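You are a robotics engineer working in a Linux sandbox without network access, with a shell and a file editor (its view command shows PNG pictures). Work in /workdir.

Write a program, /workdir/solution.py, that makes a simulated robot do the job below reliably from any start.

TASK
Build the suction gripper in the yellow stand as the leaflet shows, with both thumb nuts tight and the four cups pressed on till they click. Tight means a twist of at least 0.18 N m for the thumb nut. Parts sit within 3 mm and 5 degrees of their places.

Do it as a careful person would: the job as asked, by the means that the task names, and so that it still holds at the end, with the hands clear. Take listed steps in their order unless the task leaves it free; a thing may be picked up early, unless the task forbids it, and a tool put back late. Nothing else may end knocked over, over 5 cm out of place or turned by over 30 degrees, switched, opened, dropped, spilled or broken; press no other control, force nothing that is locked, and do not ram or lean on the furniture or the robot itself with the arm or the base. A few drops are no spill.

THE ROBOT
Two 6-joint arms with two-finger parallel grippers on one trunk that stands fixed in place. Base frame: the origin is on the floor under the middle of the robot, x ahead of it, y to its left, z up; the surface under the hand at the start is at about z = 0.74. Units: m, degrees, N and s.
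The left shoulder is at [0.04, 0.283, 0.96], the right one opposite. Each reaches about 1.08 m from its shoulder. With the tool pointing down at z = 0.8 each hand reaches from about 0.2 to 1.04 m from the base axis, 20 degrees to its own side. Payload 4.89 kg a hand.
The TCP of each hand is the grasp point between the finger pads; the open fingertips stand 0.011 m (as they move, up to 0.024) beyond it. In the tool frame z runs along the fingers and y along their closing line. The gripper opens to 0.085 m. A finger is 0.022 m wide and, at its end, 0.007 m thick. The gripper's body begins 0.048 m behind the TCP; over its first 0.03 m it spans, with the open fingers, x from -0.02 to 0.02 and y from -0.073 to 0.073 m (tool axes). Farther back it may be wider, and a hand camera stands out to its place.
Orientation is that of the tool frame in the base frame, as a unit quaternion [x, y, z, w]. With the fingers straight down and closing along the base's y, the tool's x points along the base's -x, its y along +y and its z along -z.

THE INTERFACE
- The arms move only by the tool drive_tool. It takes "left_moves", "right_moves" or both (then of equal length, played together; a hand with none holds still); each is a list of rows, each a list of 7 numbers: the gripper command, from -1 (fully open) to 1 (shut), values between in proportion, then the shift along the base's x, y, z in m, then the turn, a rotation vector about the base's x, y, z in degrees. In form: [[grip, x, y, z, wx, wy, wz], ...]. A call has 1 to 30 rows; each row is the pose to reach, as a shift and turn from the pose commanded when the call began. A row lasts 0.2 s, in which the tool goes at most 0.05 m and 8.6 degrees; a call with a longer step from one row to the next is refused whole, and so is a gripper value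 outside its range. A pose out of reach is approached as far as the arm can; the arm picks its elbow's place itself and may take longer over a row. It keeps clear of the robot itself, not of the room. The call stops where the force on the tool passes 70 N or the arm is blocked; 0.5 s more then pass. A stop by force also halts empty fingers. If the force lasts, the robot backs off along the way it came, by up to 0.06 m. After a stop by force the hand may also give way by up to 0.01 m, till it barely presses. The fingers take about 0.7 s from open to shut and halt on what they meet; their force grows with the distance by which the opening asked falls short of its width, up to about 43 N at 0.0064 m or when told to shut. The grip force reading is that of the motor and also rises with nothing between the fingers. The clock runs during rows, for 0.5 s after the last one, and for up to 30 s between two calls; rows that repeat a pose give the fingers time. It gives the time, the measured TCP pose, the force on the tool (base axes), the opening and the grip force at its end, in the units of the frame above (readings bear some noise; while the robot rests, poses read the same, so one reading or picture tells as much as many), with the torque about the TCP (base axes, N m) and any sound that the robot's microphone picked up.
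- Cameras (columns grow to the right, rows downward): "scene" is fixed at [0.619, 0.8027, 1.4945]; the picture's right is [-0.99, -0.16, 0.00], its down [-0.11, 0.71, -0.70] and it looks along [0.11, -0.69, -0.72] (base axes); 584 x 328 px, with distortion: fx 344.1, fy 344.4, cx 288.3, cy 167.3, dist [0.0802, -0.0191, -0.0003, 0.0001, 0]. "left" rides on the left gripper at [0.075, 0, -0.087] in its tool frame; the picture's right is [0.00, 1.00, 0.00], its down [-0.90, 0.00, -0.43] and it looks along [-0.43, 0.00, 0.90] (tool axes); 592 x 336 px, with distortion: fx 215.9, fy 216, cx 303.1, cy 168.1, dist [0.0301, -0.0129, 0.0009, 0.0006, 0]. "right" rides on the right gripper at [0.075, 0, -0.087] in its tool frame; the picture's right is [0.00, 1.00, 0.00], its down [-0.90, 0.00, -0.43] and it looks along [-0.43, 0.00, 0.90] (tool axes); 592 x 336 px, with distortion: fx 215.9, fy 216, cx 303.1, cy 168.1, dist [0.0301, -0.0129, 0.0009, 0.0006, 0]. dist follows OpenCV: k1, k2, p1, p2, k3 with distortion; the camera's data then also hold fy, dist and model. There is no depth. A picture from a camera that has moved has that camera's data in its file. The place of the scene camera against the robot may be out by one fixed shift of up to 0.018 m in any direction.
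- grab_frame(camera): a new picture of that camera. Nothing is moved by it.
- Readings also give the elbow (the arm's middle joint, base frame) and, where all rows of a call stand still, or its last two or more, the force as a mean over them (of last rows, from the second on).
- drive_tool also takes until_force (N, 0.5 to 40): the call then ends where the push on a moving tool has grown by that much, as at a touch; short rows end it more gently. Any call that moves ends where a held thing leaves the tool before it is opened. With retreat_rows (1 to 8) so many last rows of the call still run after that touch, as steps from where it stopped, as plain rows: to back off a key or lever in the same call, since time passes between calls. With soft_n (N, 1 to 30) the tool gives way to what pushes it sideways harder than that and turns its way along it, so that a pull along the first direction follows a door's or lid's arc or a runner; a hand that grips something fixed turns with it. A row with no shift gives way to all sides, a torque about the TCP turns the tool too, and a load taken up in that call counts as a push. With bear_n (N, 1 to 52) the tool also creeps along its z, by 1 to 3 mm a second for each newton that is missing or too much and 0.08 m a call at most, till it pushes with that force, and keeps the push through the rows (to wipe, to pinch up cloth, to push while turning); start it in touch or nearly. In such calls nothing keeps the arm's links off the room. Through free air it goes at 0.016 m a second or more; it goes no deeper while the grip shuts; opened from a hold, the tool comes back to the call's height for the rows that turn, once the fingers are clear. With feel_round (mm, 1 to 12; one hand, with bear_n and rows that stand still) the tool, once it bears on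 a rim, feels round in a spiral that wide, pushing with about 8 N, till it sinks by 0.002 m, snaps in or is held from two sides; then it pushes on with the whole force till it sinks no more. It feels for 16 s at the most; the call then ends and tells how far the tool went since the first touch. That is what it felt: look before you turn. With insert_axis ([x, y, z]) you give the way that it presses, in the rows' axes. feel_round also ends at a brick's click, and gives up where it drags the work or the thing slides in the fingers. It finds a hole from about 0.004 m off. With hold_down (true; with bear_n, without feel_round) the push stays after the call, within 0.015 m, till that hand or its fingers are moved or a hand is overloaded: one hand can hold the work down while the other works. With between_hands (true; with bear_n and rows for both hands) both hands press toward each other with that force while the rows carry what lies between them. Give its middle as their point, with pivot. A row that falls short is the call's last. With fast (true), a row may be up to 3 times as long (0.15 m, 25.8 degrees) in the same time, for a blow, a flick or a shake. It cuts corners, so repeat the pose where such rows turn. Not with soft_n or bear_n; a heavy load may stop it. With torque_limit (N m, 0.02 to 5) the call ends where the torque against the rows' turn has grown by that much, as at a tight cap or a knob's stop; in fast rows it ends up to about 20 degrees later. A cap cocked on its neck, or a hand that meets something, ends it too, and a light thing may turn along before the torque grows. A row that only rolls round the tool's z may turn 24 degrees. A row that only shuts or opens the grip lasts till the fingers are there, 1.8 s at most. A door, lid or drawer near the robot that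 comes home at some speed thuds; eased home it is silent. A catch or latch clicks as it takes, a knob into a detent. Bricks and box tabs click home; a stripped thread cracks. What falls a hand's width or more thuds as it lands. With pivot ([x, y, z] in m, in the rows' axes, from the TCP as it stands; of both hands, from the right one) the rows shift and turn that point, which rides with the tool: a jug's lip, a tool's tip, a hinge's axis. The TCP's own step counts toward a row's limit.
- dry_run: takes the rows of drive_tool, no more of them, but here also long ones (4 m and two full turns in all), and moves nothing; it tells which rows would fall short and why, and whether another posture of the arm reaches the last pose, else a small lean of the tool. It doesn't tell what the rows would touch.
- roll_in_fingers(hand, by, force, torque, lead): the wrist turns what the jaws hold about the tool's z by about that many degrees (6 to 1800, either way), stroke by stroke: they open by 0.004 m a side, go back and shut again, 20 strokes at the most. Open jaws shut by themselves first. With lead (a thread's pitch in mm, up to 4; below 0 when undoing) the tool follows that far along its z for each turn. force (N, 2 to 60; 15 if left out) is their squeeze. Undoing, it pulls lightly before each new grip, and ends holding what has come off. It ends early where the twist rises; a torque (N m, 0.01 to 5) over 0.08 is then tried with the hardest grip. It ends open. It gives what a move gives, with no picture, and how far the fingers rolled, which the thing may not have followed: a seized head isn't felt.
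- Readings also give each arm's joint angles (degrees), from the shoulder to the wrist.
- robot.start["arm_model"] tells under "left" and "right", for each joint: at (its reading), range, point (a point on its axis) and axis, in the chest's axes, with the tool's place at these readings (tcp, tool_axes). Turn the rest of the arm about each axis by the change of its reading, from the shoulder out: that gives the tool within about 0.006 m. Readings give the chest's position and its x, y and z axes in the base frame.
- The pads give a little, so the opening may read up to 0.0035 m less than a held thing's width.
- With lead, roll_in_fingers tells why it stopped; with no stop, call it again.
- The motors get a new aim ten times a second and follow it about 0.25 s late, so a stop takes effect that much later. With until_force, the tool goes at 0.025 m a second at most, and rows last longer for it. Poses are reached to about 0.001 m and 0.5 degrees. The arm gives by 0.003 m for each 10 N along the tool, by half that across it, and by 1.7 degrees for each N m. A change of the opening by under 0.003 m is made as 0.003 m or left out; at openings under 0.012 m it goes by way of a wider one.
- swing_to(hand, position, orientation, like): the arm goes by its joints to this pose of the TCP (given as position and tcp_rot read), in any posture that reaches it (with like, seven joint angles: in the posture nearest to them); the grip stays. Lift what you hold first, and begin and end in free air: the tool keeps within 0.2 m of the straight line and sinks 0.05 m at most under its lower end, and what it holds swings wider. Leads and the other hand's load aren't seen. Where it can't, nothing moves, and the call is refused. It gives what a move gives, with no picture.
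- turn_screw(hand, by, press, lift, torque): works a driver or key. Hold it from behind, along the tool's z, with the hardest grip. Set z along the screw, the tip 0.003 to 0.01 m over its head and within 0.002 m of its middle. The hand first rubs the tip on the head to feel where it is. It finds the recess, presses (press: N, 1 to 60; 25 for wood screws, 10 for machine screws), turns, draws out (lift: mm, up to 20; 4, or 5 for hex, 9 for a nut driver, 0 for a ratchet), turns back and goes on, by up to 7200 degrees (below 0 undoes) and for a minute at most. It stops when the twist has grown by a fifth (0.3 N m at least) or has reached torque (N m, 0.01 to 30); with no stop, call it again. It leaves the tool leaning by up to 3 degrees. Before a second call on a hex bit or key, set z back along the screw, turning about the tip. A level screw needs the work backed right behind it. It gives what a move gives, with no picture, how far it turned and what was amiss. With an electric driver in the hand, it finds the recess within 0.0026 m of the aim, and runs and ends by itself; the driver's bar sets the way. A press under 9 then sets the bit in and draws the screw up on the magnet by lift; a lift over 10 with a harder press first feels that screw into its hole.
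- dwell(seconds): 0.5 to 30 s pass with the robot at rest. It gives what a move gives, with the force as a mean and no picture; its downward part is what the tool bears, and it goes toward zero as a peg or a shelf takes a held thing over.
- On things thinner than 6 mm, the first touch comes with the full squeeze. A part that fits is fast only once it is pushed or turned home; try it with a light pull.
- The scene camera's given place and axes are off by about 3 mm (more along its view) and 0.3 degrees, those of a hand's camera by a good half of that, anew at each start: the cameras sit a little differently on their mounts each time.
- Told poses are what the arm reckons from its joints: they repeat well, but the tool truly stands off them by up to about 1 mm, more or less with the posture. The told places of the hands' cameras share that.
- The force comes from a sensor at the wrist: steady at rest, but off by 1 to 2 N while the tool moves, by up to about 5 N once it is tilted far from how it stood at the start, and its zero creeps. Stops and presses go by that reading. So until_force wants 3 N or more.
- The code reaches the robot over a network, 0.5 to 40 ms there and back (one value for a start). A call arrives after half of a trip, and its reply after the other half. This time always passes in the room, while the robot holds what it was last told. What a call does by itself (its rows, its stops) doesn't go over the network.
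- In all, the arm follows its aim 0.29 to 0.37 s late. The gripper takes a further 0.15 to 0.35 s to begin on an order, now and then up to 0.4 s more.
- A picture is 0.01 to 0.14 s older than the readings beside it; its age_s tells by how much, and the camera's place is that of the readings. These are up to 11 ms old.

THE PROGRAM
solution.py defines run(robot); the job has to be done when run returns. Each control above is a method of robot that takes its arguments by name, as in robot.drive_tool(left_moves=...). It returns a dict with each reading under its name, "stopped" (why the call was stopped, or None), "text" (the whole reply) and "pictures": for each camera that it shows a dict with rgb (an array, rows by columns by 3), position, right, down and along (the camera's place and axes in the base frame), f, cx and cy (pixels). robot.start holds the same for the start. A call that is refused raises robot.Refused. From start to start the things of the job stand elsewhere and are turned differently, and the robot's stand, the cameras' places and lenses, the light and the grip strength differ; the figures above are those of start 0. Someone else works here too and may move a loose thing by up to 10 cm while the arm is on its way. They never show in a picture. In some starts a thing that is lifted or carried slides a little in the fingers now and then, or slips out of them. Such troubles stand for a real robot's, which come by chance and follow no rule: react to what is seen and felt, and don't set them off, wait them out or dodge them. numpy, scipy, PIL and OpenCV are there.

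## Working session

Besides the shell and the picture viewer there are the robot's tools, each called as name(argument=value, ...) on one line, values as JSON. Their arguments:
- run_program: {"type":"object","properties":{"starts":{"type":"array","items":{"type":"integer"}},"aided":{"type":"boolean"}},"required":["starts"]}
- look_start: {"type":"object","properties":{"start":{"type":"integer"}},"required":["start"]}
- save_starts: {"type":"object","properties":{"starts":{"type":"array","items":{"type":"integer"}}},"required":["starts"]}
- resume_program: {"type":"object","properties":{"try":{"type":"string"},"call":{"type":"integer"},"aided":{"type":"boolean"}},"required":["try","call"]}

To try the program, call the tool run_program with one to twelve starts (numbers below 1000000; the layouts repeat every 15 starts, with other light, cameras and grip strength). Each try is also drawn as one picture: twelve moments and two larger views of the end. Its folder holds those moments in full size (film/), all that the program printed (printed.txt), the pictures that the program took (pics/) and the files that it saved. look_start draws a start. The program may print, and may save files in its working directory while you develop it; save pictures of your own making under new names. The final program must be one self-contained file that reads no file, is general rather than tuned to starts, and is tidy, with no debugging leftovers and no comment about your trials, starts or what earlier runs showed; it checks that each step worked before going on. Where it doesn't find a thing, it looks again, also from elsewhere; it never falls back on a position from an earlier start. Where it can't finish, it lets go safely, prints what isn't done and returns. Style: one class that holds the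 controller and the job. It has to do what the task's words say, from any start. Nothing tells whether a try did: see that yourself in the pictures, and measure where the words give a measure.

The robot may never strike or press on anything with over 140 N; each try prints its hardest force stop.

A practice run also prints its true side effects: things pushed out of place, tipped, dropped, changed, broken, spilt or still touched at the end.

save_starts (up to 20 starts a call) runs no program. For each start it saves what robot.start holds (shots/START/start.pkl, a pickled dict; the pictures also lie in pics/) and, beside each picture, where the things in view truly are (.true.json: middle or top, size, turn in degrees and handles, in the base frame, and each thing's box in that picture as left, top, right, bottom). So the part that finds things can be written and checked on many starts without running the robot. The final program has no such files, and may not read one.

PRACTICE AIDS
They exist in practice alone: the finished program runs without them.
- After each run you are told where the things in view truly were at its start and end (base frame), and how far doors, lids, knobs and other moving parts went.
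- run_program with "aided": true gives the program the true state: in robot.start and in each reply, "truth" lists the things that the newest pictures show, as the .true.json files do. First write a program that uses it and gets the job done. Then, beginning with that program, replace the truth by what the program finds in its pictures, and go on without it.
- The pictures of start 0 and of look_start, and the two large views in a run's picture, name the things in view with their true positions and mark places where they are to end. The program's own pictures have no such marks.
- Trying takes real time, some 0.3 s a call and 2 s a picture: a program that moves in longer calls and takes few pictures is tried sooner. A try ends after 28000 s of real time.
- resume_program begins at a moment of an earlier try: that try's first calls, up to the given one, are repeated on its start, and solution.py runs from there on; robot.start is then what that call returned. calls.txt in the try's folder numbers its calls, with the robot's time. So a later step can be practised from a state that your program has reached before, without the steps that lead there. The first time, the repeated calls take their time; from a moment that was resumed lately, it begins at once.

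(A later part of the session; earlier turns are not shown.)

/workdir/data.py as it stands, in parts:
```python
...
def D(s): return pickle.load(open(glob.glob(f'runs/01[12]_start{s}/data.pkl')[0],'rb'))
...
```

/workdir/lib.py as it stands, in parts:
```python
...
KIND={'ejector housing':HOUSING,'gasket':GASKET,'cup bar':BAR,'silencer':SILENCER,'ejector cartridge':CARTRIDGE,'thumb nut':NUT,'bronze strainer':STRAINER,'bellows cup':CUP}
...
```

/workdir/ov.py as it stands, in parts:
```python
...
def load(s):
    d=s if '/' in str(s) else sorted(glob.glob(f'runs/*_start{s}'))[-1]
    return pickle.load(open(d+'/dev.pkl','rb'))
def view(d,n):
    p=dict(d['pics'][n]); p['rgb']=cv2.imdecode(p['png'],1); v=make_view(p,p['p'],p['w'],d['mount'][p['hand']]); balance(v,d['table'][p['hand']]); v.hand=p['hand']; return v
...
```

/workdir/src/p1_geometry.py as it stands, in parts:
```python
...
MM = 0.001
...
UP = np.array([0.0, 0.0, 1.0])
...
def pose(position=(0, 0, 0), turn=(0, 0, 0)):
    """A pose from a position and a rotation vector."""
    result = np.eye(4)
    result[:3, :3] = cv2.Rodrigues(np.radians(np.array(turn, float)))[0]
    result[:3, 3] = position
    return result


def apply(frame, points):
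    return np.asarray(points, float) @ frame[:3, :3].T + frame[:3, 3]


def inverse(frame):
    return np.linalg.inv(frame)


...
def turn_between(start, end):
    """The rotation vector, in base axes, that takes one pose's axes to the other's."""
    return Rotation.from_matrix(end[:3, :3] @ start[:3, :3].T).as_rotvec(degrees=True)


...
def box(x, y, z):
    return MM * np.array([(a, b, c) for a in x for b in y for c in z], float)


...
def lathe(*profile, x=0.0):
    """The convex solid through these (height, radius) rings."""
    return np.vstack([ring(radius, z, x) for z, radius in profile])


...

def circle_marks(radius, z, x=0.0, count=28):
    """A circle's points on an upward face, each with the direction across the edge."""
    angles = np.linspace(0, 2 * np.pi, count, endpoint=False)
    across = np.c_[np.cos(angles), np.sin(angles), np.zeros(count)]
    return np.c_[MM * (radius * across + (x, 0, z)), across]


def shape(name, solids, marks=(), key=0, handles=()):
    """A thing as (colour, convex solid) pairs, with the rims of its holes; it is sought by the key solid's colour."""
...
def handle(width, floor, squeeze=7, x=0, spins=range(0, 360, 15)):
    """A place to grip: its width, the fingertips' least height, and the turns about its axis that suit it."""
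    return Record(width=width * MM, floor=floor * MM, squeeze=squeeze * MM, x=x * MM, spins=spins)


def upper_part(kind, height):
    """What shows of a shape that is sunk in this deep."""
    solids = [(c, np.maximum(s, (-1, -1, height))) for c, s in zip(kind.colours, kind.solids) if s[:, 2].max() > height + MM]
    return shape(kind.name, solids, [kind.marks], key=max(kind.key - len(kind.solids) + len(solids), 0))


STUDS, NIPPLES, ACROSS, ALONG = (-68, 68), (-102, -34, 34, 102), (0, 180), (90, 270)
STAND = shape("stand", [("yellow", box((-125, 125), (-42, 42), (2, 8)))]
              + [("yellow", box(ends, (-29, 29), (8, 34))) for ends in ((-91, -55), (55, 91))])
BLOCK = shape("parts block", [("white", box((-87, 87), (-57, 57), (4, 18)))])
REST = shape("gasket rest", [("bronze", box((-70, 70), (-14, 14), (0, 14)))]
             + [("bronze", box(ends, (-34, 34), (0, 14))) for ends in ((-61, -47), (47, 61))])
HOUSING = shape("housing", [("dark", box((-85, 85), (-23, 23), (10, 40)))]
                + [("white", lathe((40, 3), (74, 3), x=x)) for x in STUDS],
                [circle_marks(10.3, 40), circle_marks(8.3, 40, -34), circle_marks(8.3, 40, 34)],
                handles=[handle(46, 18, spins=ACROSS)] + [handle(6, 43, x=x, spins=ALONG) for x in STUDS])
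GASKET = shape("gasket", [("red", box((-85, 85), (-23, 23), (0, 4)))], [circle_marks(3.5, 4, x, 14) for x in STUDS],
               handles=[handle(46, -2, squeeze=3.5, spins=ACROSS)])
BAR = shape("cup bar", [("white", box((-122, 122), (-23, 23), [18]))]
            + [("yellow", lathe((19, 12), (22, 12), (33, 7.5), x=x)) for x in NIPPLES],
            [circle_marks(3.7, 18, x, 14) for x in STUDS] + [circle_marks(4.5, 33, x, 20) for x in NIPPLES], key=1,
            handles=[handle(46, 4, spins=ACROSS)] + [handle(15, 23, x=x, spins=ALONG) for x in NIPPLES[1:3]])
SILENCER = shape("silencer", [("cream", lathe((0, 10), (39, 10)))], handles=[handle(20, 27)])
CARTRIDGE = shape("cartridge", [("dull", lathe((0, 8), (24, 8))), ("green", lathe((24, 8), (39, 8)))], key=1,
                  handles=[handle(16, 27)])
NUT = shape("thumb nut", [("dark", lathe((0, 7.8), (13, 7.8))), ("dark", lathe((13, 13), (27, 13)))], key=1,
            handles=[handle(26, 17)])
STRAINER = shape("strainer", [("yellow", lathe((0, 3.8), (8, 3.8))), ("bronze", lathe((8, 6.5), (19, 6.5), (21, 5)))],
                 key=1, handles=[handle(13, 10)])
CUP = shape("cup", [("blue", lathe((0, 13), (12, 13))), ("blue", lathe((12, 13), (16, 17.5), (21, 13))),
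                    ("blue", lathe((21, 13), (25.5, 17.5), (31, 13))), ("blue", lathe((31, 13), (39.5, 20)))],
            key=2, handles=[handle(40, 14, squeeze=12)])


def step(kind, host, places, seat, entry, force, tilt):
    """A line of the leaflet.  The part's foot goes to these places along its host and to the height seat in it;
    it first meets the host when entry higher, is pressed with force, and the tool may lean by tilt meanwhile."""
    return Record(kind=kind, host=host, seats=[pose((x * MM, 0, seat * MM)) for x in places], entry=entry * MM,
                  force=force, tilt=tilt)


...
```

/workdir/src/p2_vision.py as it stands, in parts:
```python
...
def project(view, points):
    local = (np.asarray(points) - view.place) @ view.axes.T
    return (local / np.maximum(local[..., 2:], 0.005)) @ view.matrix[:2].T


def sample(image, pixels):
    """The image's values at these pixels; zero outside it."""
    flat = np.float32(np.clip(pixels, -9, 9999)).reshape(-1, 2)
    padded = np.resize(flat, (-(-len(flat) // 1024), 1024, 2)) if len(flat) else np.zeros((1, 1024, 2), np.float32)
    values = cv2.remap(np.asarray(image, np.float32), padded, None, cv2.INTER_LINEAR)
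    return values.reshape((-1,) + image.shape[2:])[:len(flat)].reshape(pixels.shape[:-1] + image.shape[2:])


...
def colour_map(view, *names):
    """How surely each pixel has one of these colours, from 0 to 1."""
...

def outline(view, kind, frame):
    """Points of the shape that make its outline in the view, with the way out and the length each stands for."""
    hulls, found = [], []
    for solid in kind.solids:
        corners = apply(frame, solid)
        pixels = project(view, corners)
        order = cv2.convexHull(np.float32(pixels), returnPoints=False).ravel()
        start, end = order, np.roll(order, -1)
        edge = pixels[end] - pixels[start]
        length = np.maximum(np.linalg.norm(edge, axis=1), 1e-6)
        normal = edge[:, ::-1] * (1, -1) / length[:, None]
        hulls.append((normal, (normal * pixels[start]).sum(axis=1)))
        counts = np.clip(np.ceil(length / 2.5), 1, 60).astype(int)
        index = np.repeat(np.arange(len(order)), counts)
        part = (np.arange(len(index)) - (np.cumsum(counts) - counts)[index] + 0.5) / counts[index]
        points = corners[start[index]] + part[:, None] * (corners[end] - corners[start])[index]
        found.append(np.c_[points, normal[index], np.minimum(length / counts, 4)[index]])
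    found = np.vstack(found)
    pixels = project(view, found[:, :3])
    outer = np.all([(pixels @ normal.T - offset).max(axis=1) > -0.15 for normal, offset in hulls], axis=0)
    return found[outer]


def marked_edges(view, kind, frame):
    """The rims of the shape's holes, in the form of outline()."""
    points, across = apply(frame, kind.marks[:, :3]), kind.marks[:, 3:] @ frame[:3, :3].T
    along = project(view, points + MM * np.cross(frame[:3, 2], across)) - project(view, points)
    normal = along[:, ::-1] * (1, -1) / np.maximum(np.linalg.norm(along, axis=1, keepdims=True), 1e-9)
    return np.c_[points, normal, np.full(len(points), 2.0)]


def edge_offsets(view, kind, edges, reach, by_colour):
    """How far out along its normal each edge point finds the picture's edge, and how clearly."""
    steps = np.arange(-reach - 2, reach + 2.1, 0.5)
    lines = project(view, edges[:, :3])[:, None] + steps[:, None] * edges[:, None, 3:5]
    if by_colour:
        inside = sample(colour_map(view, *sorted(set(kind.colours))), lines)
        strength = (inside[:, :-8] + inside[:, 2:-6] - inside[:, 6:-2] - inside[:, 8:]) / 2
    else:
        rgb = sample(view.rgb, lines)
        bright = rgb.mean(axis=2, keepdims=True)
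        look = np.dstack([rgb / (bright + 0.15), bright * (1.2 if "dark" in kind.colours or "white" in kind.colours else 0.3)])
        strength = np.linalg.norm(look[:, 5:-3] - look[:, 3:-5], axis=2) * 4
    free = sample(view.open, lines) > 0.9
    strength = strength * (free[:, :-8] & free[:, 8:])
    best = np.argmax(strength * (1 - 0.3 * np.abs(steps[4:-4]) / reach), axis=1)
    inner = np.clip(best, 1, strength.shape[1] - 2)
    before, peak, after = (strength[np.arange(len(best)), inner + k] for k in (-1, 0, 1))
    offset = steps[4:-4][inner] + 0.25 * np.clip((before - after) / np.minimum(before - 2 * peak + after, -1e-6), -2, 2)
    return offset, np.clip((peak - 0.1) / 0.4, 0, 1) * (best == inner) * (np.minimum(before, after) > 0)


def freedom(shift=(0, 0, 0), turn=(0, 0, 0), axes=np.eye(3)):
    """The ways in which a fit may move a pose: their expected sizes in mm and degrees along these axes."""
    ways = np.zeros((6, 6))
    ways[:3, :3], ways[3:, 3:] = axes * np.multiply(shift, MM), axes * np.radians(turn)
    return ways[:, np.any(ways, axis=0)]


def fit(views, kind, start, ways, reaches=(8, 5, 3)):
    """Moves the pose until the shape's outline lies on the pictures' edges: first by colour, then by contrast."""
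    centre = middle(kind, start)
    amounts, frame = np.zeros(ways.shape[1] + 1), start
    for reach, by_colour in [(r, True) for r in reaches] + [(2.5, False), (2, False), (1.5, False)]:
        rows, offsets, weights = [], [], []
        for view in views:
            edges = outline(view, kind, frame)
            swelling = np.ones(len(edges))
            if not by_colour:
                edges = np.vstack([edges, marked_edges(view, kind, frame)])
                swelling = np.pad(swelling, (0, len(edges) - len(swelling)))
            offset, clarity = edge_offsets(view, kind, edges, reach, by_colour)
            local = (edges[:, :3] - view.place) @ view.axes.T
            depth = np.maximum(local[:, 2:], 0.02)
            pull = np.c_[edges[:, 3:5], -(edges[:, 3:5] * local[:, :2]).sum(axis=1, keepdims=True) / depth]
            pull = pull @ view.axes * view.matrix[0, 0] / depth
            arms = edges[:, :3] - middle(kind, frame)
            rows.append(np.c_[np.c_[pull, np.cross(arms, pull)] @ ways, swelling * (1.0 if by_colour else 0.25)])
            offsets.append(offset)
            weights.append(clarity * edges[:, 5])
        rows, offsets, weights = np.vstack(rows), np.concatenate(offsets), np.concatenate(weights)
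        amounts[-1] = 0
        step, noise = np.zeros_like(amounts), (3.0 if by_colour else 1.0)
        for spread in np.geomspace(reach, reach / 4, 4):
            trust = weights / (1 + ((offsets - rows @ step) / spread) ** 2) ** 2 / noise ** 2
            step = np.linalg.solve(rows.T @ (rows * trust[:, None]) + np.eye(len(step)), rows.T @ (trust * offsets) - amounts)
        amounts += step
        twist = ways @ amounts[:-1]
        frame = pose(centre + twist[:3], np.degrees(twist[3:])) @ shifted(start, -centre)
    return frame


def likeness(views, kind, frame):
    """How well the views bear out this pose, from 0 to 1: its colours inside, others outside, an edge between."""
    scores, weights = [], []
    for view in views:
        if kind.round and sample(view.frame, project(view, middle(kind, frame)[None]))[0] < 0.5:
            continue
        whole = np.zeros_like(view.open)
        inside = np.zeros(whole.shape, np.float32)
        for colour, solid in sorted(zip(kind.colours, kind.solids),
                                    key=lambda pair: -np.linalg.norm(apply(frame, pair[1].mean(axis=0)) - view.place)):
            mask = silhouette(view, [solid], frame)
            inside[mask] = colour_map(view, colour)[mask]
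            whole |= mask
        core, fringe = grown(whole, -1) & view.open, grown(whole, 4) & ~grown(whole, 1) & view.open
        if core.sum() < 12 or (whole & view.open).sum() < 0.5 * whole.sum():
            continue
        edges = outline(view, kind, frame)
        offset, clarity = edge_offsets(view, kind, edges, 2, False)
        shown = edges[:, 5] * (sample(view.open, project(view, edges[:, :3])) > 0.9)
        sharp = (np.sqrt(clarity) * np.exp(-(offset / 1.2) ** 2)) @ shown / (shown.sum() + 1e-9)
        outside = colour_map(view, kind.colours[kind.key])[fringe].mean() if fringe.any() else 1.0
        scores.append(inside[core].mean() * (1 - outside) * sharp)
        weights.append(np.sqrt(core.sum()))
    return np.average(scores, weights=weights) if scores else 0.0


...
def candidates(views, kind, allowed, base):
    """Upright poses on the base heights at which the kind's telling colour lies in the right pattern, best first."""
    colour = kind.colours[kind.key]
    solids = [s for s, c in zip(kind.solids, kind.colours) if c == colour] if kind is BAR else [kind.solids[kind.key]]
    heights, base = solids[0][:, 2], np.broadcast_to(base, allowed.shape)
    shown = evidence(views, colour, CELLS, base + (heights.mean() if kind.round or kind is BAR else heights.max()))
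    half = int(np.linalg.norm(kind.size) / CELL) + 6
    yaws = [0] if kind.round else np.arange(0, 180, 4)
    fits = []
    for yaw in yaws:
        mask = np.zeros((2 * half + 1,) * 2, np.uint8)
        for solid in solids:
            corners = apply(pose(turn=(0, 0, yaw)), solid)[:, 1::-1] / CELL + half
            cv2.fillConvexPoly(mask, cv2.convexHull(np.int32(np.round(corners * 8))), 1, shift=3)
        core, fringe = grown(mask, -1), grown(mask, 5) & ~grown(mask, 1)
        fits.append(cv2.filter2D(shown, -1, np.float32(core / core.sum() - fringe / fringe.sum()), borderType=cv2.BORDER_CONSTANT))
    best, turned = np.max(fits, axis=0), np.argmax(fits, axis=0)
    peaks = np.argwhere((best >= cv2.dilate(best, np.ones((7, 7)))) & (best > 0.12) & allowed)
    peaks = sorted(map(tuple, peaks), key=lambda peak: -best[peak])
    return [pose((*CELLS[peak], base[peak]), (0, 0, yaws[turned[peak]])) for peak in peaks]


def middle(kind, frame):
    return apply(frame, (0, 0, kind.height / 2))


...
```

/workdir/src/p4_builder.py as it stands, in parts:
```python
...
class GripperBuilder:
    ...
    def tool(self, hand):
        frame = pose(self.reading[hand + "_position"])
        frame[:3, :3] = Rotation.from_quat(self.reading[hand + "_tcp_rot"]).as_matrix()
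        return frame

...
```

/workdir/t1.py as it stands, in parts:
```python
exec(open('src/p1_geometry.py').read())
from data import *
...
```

View /workdir/pics/a.png

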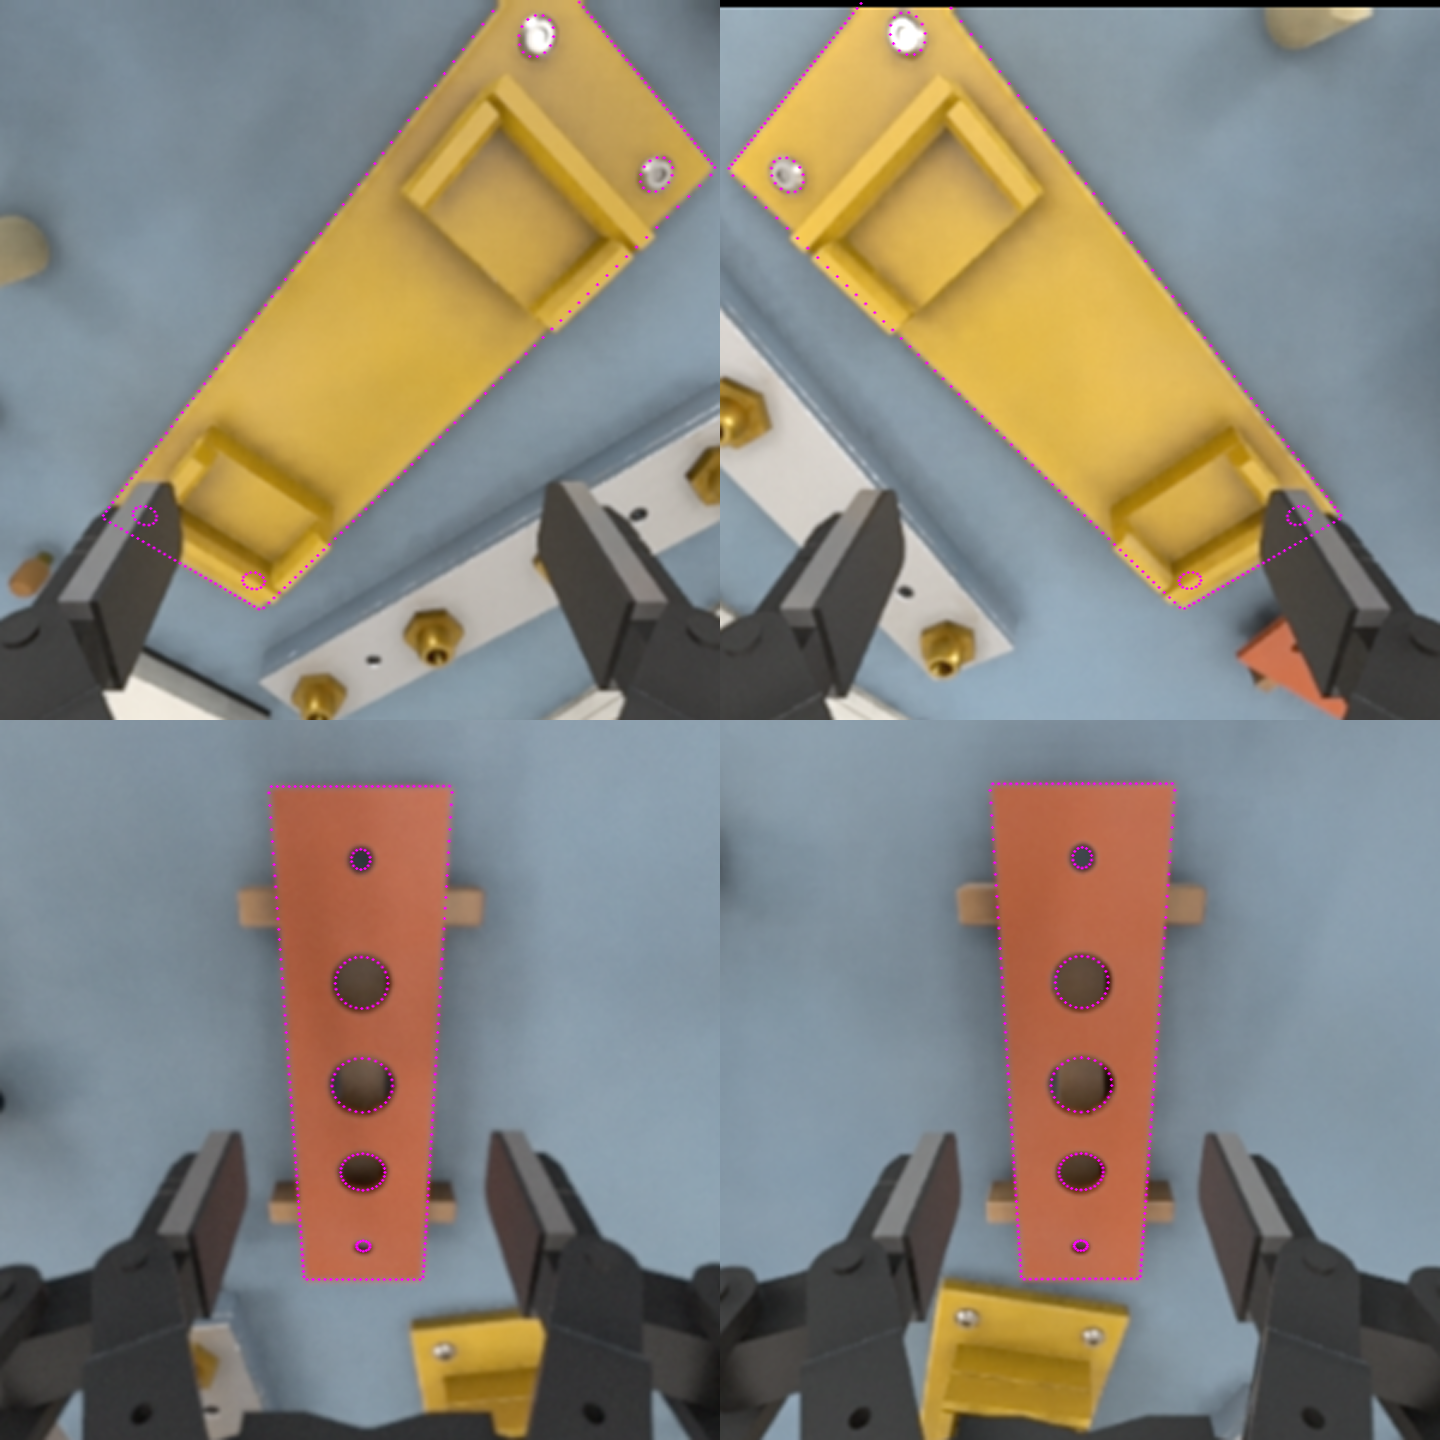

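```bash
cd /workdir; cp -r src src_old1; python3 - <<'E'
import re
p='src/p1_geometry.py'; s=open(p).read()
a=s.index('def upper_part'); 
s=s[:a]+'''def upper_part(kind, height):
    """What shows of a shape that is sunk in this deep."""
    solids = [(c, np.maximum(s, (-1, -1, height))) for c, s in zip(kind.colours, kind.solids) if s[:, 2].max() > height + MM]
    return shape(kind.name, solids, [kind.marks], key=max(kind.key - len(kind.solids) + len(solids), 0))


def hexagon(flats, z, x):
    angles = np.radians(np.arange(30, 360, 60))
    return MM * np.array([(x + flats / 3 ** 0.5 * np.cos(a), flats / 3 ** 0.5 * np.sin(a), b) for a in angles for b in z])


STUDS, NIPPLES, ACROSS, ALONG = (-68, 68), (-102, -34, 34, 102), (0, 180), (90, 270)
CRADLE = [box((55, 90), (-28, 28), (8, 12)), np.vstack([box((86, 90), (-34, 34), [12]), box((90, 94), (-34, 34), [34])]),
          *[np.vstack([box((55, 86), (24, 28), [12]), box((55, 86), (27, 32), [32])]) * (1, side, 1) for side in (1, -1)]]
STAND = shape("stand", [("yellow", box((-124.5, 124.5), (-42, 42), (0, 8)))]
              + [("yellow", solid * (end, 1, 1)) for solid in CRADLE for end in (1, -1)],
              [circle_marks(5, 8.5, x, y, 14) for x in (-111, 111) for y in (-28.5, 28.5)])
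BLOCK = shape("parts block", [("white", box((-87, 87), (-57, 57), (4, 18)))])
REST = shape("gasket rest", [("bronze", box((-70, 70), (-14, 14), (0, 14)))]
             + [("bronze", box(ends, (-34, 34), (0, 14))) for ends in ((-61, -47), (47, 61))])
BORES = [(0, 10.3), (-34, 8.3), (34, 8.3)]
HOUSING = shape("housing", [("dark", box((-85, 85), (-23, 23), (10, 40)))]
                + [("white", lathe((62, 2.9), (73, 2.9), (74, 2), x=x)) for x in STUDS],
                [circle_marks(radius, 40, x) for x, radius in BORES],
                handles=[handle(46, 18, spins=ACROSS)] + [handle(6, 43, x=x, spins=ALONG) for x in STUDS])
GASKET = shape("gasket", [("red", box((-85, 85), (-23, 23), (0, 4)))],
               [circle_marks(radius, 3.5, x) for x, radius in BORES] + [circle_marks(3.2, 3.5, x, count=14) for x in STUDS],
               handles=[handle(46, -2, squeeze=3.5, spins=ACROSS)])
BAR = shape("cup bar", [("white", box((-122, 122), (-23, 23), [18]))]
            + [("yellow", hexagon(23, (18, 21.6), x)) for x in NIPPLES]
            + [("yellow", lathe((21.6, 7.5), (31, 7.5), (32.5, 6.5), x=x)) for x in NIPPLES],
            [circle_marks(3.4, 18, x, count=14) for x in STUDS] + [circle_marks(4.6, 32.5, x, count=20) for x in NIPPLES], key=1,
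            handles=[handle(46, 4, spins=ACROSS)] + [handle(15, 23, x=x, spins=ALONG) for x in NIPPLES[1:3]])
SILENCER = shape("silencer", [("cream", lathe((0, 9), (1, 10), (37.7, 10), (38.7, 9)))], handles=[handle(20, 27)])
CARTRIDGE = shape("cartridge", [("dull", lathe((0, 5), (2.8, 7.6), (24, 7.6))), ("green", lathe((24, 7.6), (37.2, 7.6), (38.2, 6.6)))],
                  key=1, handles=[handle(16, 27)])
NUT = shape("thumb nut", [("dark", lathe((0, 6.9), (0.7, 7.6), (15.5, 7.6))), ("dark", lathe((15.5, 12.6), (27.5, 12.6)))],
            key=1, handles=[handle(26, 17)])
STRAINER = shape("strainer", [("yellow", lathe((0, 2.4), (1, 3.4), (8.4, 3.4))), ("bronze", lathe((8.4, 5.9), (18.6, 5.9), (21.3, 3.2)))],
                 key=1, handles=[handle(13, 10)])
CUP = shape("cup", [("blue", lathe((0, 12.8), (12, 12.8))), ("blue", lathe((12, 13), (17.3, 17.1), (22, 13))),
                    ("blue", lathe((22, 13), (26.8, 17.1), (31, 13))), ("blue", lathe((31, 13), (39.2, 19.7), (39.7, 19.7)))],
            key=2, handles=[handle(40, 14, squeeze=12)])


def step(kind, host, places, seat, entry, force, tilt, sunk=0):
    """A line of the leaflet.  The part's foot goes to these places along its host and to the height seat in it,
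    where it is hidden up to sunk.  It first meets something when entry higher and is pressed home with force;
    the tool may lean by tilt meanwhile."""
    return Record(kind=kind, host=host, seats=[pose((x * MM, 0, seat * MM)) for x in places], entry=entry * MM,
                  force=force, tilt=tilt, showing=upper_part(kind, sunk * MM))


LEAFLET = [
    step(HOUSING, STAND, [0], 12, 22, 8, 20),
    step(SILENCER, HOUSING, [0], 16, 24, 6, 20, sunk=24),
    step(CARTRIDGE, HOUSING, (-34, 34), 16, 24, 6, 20, sunk=24),
    step(GASKET, HOUSING, [0], 40, 34, 4, 0),
    step(BAR, GASKET, [0], 4, 30, 8, 10),
    step(NUT, BAR, STUDS, 18, 12, 5, 0),
    step(STRAINER, BAR, NIPPLES, 24, 9, 4, 50, sunk=8.4),
    step(CUP, BAR, NIPPLES, 23, 23, 20, 20),
]
'''
s=s.replace("def circle_marks(radius, z, x=0.0, count=28):","def circle_marks(radius, z, x=0.0, y=0.0, count=28):").replace("(x, 0, z)), across]","(x, y, z)), across]")
open(p,'w').write(s)
p='src/p2_vision.py'; s=open(p).read()
a=s.index('def outline'); b=s.index('def marked_edges')
s=s[:a]+'''def outline(view, kind, frame):
    """Points of the shape that make its outline in the view, with the way out and the length each stands for.
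    A solid's edge also counts where it is seen against a solid of another colour."""
    hulls, found = [], []
    for number, solid in enumerate(kind.solids):
        corners = apply(frame, solid)
        pixels = project(view, corners)
        order = cv2.convexHull(np.float32(pixels), returnPoints=False).ravel()
        start, end = order, np.roll(order, -1)
        edge = pixels[end] - pixels[start]
        length = np.maximum(np.linalg.norm(edge, axis=1), 1e-6)
        normal = edge[:, ::-1] * (1, -1) / length[:, None]
        hulls.append((normal, (normal * pixels[start]).sum(axis=1)))
        counts = np.clip(np.ceil(length / 2.5), 1, 60).astype(int)
        index = np.repeat(np.arange(len(order)), counts)
        part = (np.arange(len(index)) - (np.cumsum(counts) - counts)[index] + 0.5) / counts[index]
        points = corners[start[index]] + part[:, None] * (corners[end] - corners[start])[index]
        found.append(np.c_[points, normal[index], np.minimum(length / counts, 4)[index], np.full(len(index), number)])
    found = np.vstack(found)
    pixels = project(view, found[:, :3])
    within = np.array([(pixels @ normal.T - offset).max(axis=1) < -0.15 for normal, offset in hulls])
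    levels, colours = np.array([solid[:, 2].mean() for solid in kind.solids]), np.array(kind.colours)
    gaps = np.abs(levels - apply(inverse(frame), view.place)[2])
    hides = (gaps[:, None] < gaps) | (colours[:, None] == colours)
    return found[~np.any(within & hides[:, found[:, 6].astype(int)], axis=0), :6]


'''+s[b:]
s=s.replace('''        inside = sample(colour_map(view, *sorted(set(kind.colours))), lines)
        strength = (inside[:, :-8] + inside[:, 2:-6] - inside[:, 6:-2] - inside[:, 8:]) / 2
''','''        inside = np.array([sample(colour_map(view, *names), lines) for names in (sorted(set(kind.colours)), [kind.colours[kind.key]])])
        strength = (inside[..., :-8] + inside[..., 2:-6] - inside[..., 6:-2] - inside[..., 8:]).max(axis=0) / 2
''')
s=s.replace("amounts, frame = np.zeros(ways.shape[1] + 1), start","amounts, frame = np.zeros(ways.shape[1] + 2), start")
s=s.replace('''            swelling = np.ones(len(edges))
            if not by_colour:
                edges = np.vstack([edges, marked_edges(view, kind, frame)])
                swelling = np.pad(swelling, (0, len(edges) - len(swelling)))
''','''            rims = marked_edges(view, kind, frame)[:0 if by_colour else None]
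            swelling = np.repeat(np.diag([1.0 if by_colour else 0.25, 0.5]), [len(edges), len(rims)], axis=0)
            edges = np.vstack([edges, rims])
''')
s=s.replace("swelling * (1.0 if by_colour else 0.25)])","swelling])").replace("amounts[-1] = 0","amounts[-2:] = 0").replace("ways @ amounts[:-1]","ways @ amounts[:-2]")
s=s.replace("(whole & view.open).sum() < 0.5 * whole.sum()","(whole & view.open).sum() < (0.5 if kind.round else 0.2) * whole.sum()")
s=s.replace("solids = [s for s, c in zip(kind.solids, kind.colours) if c == colour] if kind is BAR else [kind.solids[kind.key]]","solids = kind.solids[1:5] if kind is BAR else [kind.solids[kind.key]]")
open(p,'w').write(s)
E
cat t19.py; sed -n 1,40p data.py
```

```text
from t12 import *
np.set_printoptions(suppress=True,precision=2,linewidth=200)
for s in map(int,sys.argv[1:]):
    V=views(s); tt=T(s); top=table_top(V); out=[]
    for k in (STRAINER,NUT,CARTRIDGE):
        tr=[true_pose(o) for o in tt if KIND.get(o['name']) is k]; out.append('|')
        for c in candidates(V,k,top,TABLE)[:len(tr)+5]:
            l,f=best_fit(V,k,[c],3); e=min(np.linalg.norm((f-g)[:3,3]) for g in tr)*1000
            if e<8 or l>0.08: out.append('%.2f'%l+('' if e<3 else '(%.0f)'%e if e<20 else 'X(%.2f,%.2f)'%tuple(f[:2,3])))
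    print(s,*out)
import pickle,glob,numpy as np,cv2
def D(s): return pickle.load(open(glob.glob(f'runs/01[12]_start{s}/data.pkl')[0],'rb'))
def T(s):
    t={}
    for p in D(s):
        l=p['truth'] or []
        if isinstance(l,dict): l=l['things']
        for i in l: t[(i['name'],tuple(i['centre']))]=i
    return list(t.values())
def grid(ims,out,cols,s=1,flip=True,labels=None):
    a=[]
    for k,im in enumerate(ims):
        if im.ndim==2: im=np.dstack([im]*3)
        im=np.ascontiguousarray(im[::-1,::-1,::-1] if flip else im[...,::-1]).astype(np.uint8)
        if s!=1: im=cv2.resize(im,None,fx=s,fy=s,interpolation=cv2.INTER_AREA if s<1 else cv2.INTER_CUBIC)
        if labels is not None: cv2.putText(im,str(labels[k]),(4,14),0,0.45,(0,255,255),1)
        a.append(im)
    H=max(i.shape[0] for i in a);W=max(i.shape[1] for i in a)
    a=[cv2.copyMakeBorder(i,0,H-i.shape[0],0,W-i.shape[1],0) for i in a]
    while len(a)%cols: a.append(a[0]*0)
    cv2.imwrite(out,np.vstack([np.hstack(a[i:i+cols]) for i in range(0,len(a),cols)]))
```

```bash
cd /workdir; time python3 t19.py 1 2 3 4 5 6 7 8 9 10 11 12 13 14 15; python3 -c "
from data import *
d=D(3); print(len(d),[(p['hand'],np.round(p['p'],2).tolist()) for p in d[8:]])"
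```

```text
1 | 0.57 0.53 0.37 0.13(18) 0.10X(0.70,0.69) 0.08X(0.67,0.06) | 0.64 0.09X(0.89,0.70) 0.11X(0.76,0.66) 0.11X(0.88,0.63) 0.42 | 0.73 0.49 0.22X(0.66,0.71) 0.21X(0.89,0.67)
2 | 0.63 0.55 0.50 0.44 0.10X(0.81,0.27) 0.09X(0.84,0.08) 0.17X(0.79,0.32) 0.10X(0.81,0.09) | 0.67 0.57 0.16X(0.88,0.58) 0.21X(0.88,0.66) 0.14X(0.91,0.38) 0.11X(0.77,0.60) 0.12X(0.99,0.25) | 0.75 0.65 0.23X(0.66,0.66)
3 | 0.56 0.40 0.47 0.09X(0.69,0.62) 0.12X(0.69,0.60) 0.09X(0.70,0.66) 0.09X(0.70,0.66) | 0.58 0.10X(0.75,0.60) 0.37 0.11X(0.87,0.69) 0.11X(0.88,0.58) | 0.71 0.77 0.28X(0.66,0.66)
4 | 0.72 0.58 0.64 0.65 0.14X(0.69,0.65) 0.09X(0.70,0.76) 0.09X(0.70,0.75) | 0.76 0.75 0.11X(0.89,0.71) 0.21X(0.89,0.63) 0.09X(1.02,0.50) 0.16X(0.91,0.38) | 0.71 0.54 0.19X(0.66,0.71) 0.21X(0.89,0.66)
5 | 0.43 0.48 0.52 0.38 0.18X(0.69,0.60) 0.10X(0.70,0.67) 0.10X(0.70,0.67) 0.10X(0.69,0.62) 0.10X(0.79,0.25) | 0.61 0.61 0.13X(0.89,0.58) 0.09X(0.87,0.69) 0.11X(0.77,0.60) 0.12X(0.91,0.58) | 0.65 0.56 0.24X(0.66,0.66)
6 | 0.63 0.58 0.51 0.31X(0.69,0.60) 0.12X(0.68,-0.10) 0.31 0.09X(0.75,0.23) | 0.69(3) 0.16X(0.88,0.58) 0.52 0.22X(0.88,0.66) 0.15X(0.96,0.27) 0.09X(0.82,-0.42) 0.11X(0.98,0.42) | 0.81 0.80 0.23X(0.66,0.66) 0.11X(0.90,0.60)
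7 | 0.54 0.43 0.42X(0.69,0.76) 0.37(3) 0.26(6) 0.08X(0.72,0.26) | 0.46 0.48 0.14X(0.94,0.20) 0.14X(0.98,0.34) 0.18X(0.98,0.19) 0.11X(0.95,0.34) | 0.73 0.73 0.11X(0.89,0.79)
8 | 0.61 0.42(3) 0.53 0.19X(0.69,0.60) 0.10X(0.81,0.27) 0.12X(0.69,0.61) 0.09(15) | 0.60 0.15X(0.88,0.58) 0.21X(0.88,0.66) 0.45 0.11X(0.88,0.20) 0.11X(0.77,0.60) | 0.80 0.59 0.22X(0.66,0.66)
9 | 0.53 0.48 0.46 0.33 0.29X(0.69,0.60) 0.21X(0.69,0.61) 0.09X(0.70,0.66) 0.09X(0.70,0.66) | 0.52 0.09X(0.75,0.60) 0.11X(0.88,0.58) 0.34 | 0.69 0.70 0.23X(0.66,0.66)
10 | 0.48 0.46 0.48 0.27 0.38X(0.69,0.80) | 0.56 0.29 0.11X(0.94,0.53) | 0.71 0.56
11 | 0.56 0.47 0.56 0.50 0.11X(0.69,0.60) 0.09X(0.82,0.28) 0.08X(0.70,0.71) 0.09X(0.70,0.71) | 0.64 0.14X(0.88,0.58) 0.36 0.20X(0.88,0.66) 0.11X(0.77,0.60) | 0.72 0.66 0.24X(0.66,0.66)
12 | 0.65 0.52 0.34 0.19X(0.69,0.60) 0.14X(0.69,0.61) 0.10X(0.81,0.24) | 0.60 0.57 0.14X(0.88,0.58) 0.18X(0.88,0.66) 0.12X(0.77,0.60) | 0.73 0.73 0.21X(0.66,0.66)
13 | 0.62 0.63 0.54 0.38 0.09X(0.69,0.70) 0.10X(0.70,0.74) 0.11X(0.70,0.74) 0.26X(0.83,0.29) | 0.78 0.58 0.13X(0.89,0.76) 0.09X(0.88,0.68) 0.15X(0.68,0.34) 0.21X(0.91,0.69) 0.11X(0.71,0.34) | 0.81 0.75 0.19X(0.66,0.75) 0.18X(0.90,0.72)
14 | 0.63 0.55 0.36 0.14X(0.69,0.70) 0.24X(0.69,0.71) 0.13X(0.69,0.78) 0.13X(0.69,0.78) 0.13X(0.69,0.74) 0.12X(0.69,0.74) | 0.59 0.59 0.12X(0.88,0.76) 0.10X(0.88,0.68) 0.13X(0.88,0.31) 0.16X(0.90,0.69) 0.08X(0.76,0.70) | 0.69 0.76 0.20X(0.66,0.75) 0.19X(0.89,0.72)
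15 | 0.53 0.55 0.46 0.49 0.15X(0.69,0.70) 0.21X(0.69,0.71) 0.10X(0.88,0.23) | 0.63 0.51 0.12X(0.89,0.76) 0.10X(0.88,0.68) 0.16X(0.91,0.69) 0.13X(0.92,0.24) 0.17X(0.93,0.39) | 0.74 0.73 0.15X(0.66,0.75)
17 [('right', [0.78, -0.38, 0.86]), ('right', [0.94, -0.07, 0.86]), ('right', [1.0, -0.22, 0.86]), ('left', [0.95, 0.28, 0.88]), ('left', [0.77, 0.06, 0.86]), ('left', [0.76, 0.31, 0.86]), ('left', [0.69, 0.02, 0.86]), ('left', [0.84, 0.03, 0.86]), ('left', [0.66, 0.3, 0.86])]
real	0m21.827s
user	0m22.297s
sys	0m0.777s
```

```bash
cd /workdir; time python3 t12.py
```

```text
real	0m28.598s
user	0m29.300s
sys	0m0.879s
```

View /workdir/pics/a.png

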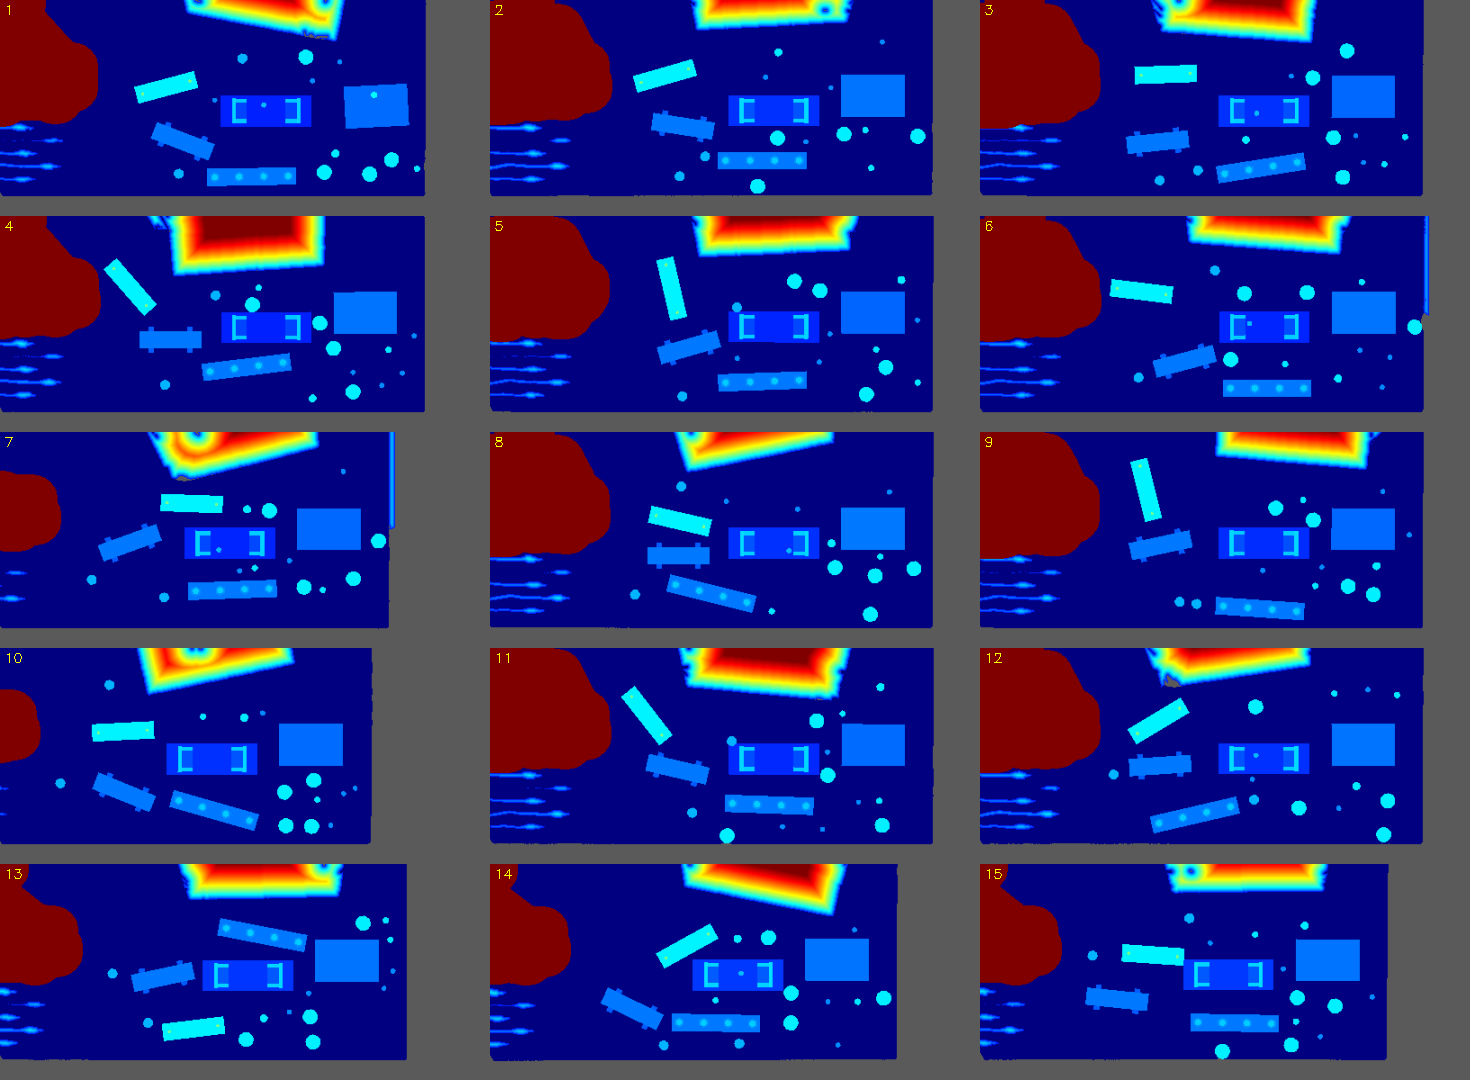

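```bash
cd /workdir; cat > t25.py <<'E'
from ov import *
np.set_printoptions(suppress=True,precision=1,linewidth=200)
K={k.name:k for k in KIND.values()}
for s in (2,13,3,0):
    d=load('runs/015_start%d'%s); last=None; out=[]
    for x in d['shots']:
        if x['tag']=='held':
            v=view(d,x['n']); k=K[x['kind']]; ahead=np.cross(v.tool[:3,1],UP)
            f=fit([v],k,x['frame'],freedom((2,0,0),axes=np.c_[ahead,v.tool[:3,1],UP]),(4,3)); last=inverse(v.tool)@f; lk=likeness([v],k,f); vv=v
        if x['tag']=='inhand' and last is not None:
            r=[]
            for v in (vv,view(d,x['n'])):
                f=fit([v],k,v.tool@last,freedom((3,0,5),(0,4,0),v.tool[:3,:3]),(6,4,3)); h=inverse(v.tool)@f
                r.append('%.2f %s %+.1f'%(likeness([v],k,f),((middle(k,h)-middle(k,last))/MM)[::2],turn_between(last,h)[1]))
            print(s,'%4.0f %-10s %.2f | %-24s| %s'%(x['t'],k.name,lk,*r)); last=None
E
python3 t25.py
```

```text
2  382 housing    0.51 | 0.78 [-0.1  1.1] -0.0   | 0.68 [0.2 7.7] -0.8
2  410 silencer   0.58 | 0.71 [-0.7  1.8] +1.0   | 0.77 [-0.7  1.4] -0.6
2  427 silencer   0.73 | 0.76 [-0.1  0.1] -1.4   | 0.82 [ 1.4 -1.3] -0.3
2  454 cartridge  0.57 | 0.57 [ 0.6 -1.2] -1.2   | 0.41 [ 0.2 -0.1] +0.3
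2  479 cartridge  0.72 | 0.72 [-0.7  1.1] +0.6   | 0.52 [0.  1.2] +4.8
2  510 gasket     0.72 | 0.74 [ 0.  -0.3] -0.1   | 0.60 [-0.3  4.2] -0.6
2  542 cup bar    0.64 | 0.69 [0.2 0.7] -0.1     | 0.56 [0.3 0.7] -0.4
2  568 thumb nut  0.60 | 0.69 [-1.5  2.1] -0.1   | 0.77 [-1.6  2.5] +1.1
2  631 thumb nut  0.77 | 0.78 [-1.   1.4] +1.1   | 0.81 [-0.6  1. ] +1.8
2  899 strainer   0.44 | 0.47 [-0.2  0.3] -1.6   | 0.31 [ 0.6 -2.1] +0.7
2 1161 strainer   0.43 | 0.43 [ 0.5 -0.7] +0.6   | 0.45 [ 1.4 -2.9] +1.3
13   84 housing    0.58 | 0.62 [-0.   0.3] -0.1   | 0.66 [-0.1  0.4] -0.1
13  113 silencer   0.84 | 0.83 [-0.   0.1] -0.6   | 0.85 [ 1.4 -1.7] +0.9
13  144 cartridge  0.74 | 0.75 [-0.  -0.1] -0.5   | 0.55 [-0.3  0.3] -0.5
13  173 cartridge  0.75 | 0.76 [-0.4  0.8] +0.4   | 0.41 [ 1.1 -2.2] +0.8
13  199 gasket     0.70 | 0.76 [-0.  -0.6] -0.0   | 0.60 [0.1 1.4] +0.6
13  232 cup bar    0.56 | 0.56 [-0.3  0.4] +0.3   | 0.12 [ 2.1 -1.7] +3.9
13  268 cup bar    0.43 | 0.60 [-1.1  2.2] -1.8   | 0.55 [-1.1  2.1] -1.9
13  293 thumb nut  0.75 | 0.78 [-0.9  1.3] +0.6   | 0.84 [-0.7  1.1] +1.4
13  344 thumb nut  0.71 | 0.75 [-1.   1.4] +0.6   | 0.86 [-0.8  1.3] +1.6
13  396 strainer   0.45 | 0.46 [ 0.1 -0.1] -1.2   | 0.47 [ 2.2 -3.4] +3.3
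13  620 strainer   0.49 | 0.49 [ 0.1 -0.2] -1.1   | 0.25 [-0.1  0.4] +0.5
13  678 strainer   0.46 | 0.45 [ 0.3 -0.4] -0.5   | 0.42 [-0.2  0.2] -0.9
13  701 strainer   0.67 | 0.68 [ 0.6 -0.9] -1.1   | 0.43 [ 0.4 -0.9] +0.1
13 1180 strainer   0.56 | 0.59 [ 0.6 -0.8] -1.1   | 0.58 [-0.2  0.1] -1.2
13 1203 strainer   0.64 | 0.67 [ 0.6 -0.9] -0.9   | 0.40 [ 0.8 -1.1] +3.1
3  416 housing    0.73 | 0.75 [0.  0.2] +0.3     | 0.66 [0.1 0.1] +0.0
3  458 silencer   0.48 | 0.50 [ 0.1 -0.3] +0.3   | 0.57 [ 0.8 -0.1] -0.7
3  519 cartridge  0.76 | 0.76 [-0.5  0.7] -0.1   | 0.46 [ 0.1 -0.1] -1.0
```

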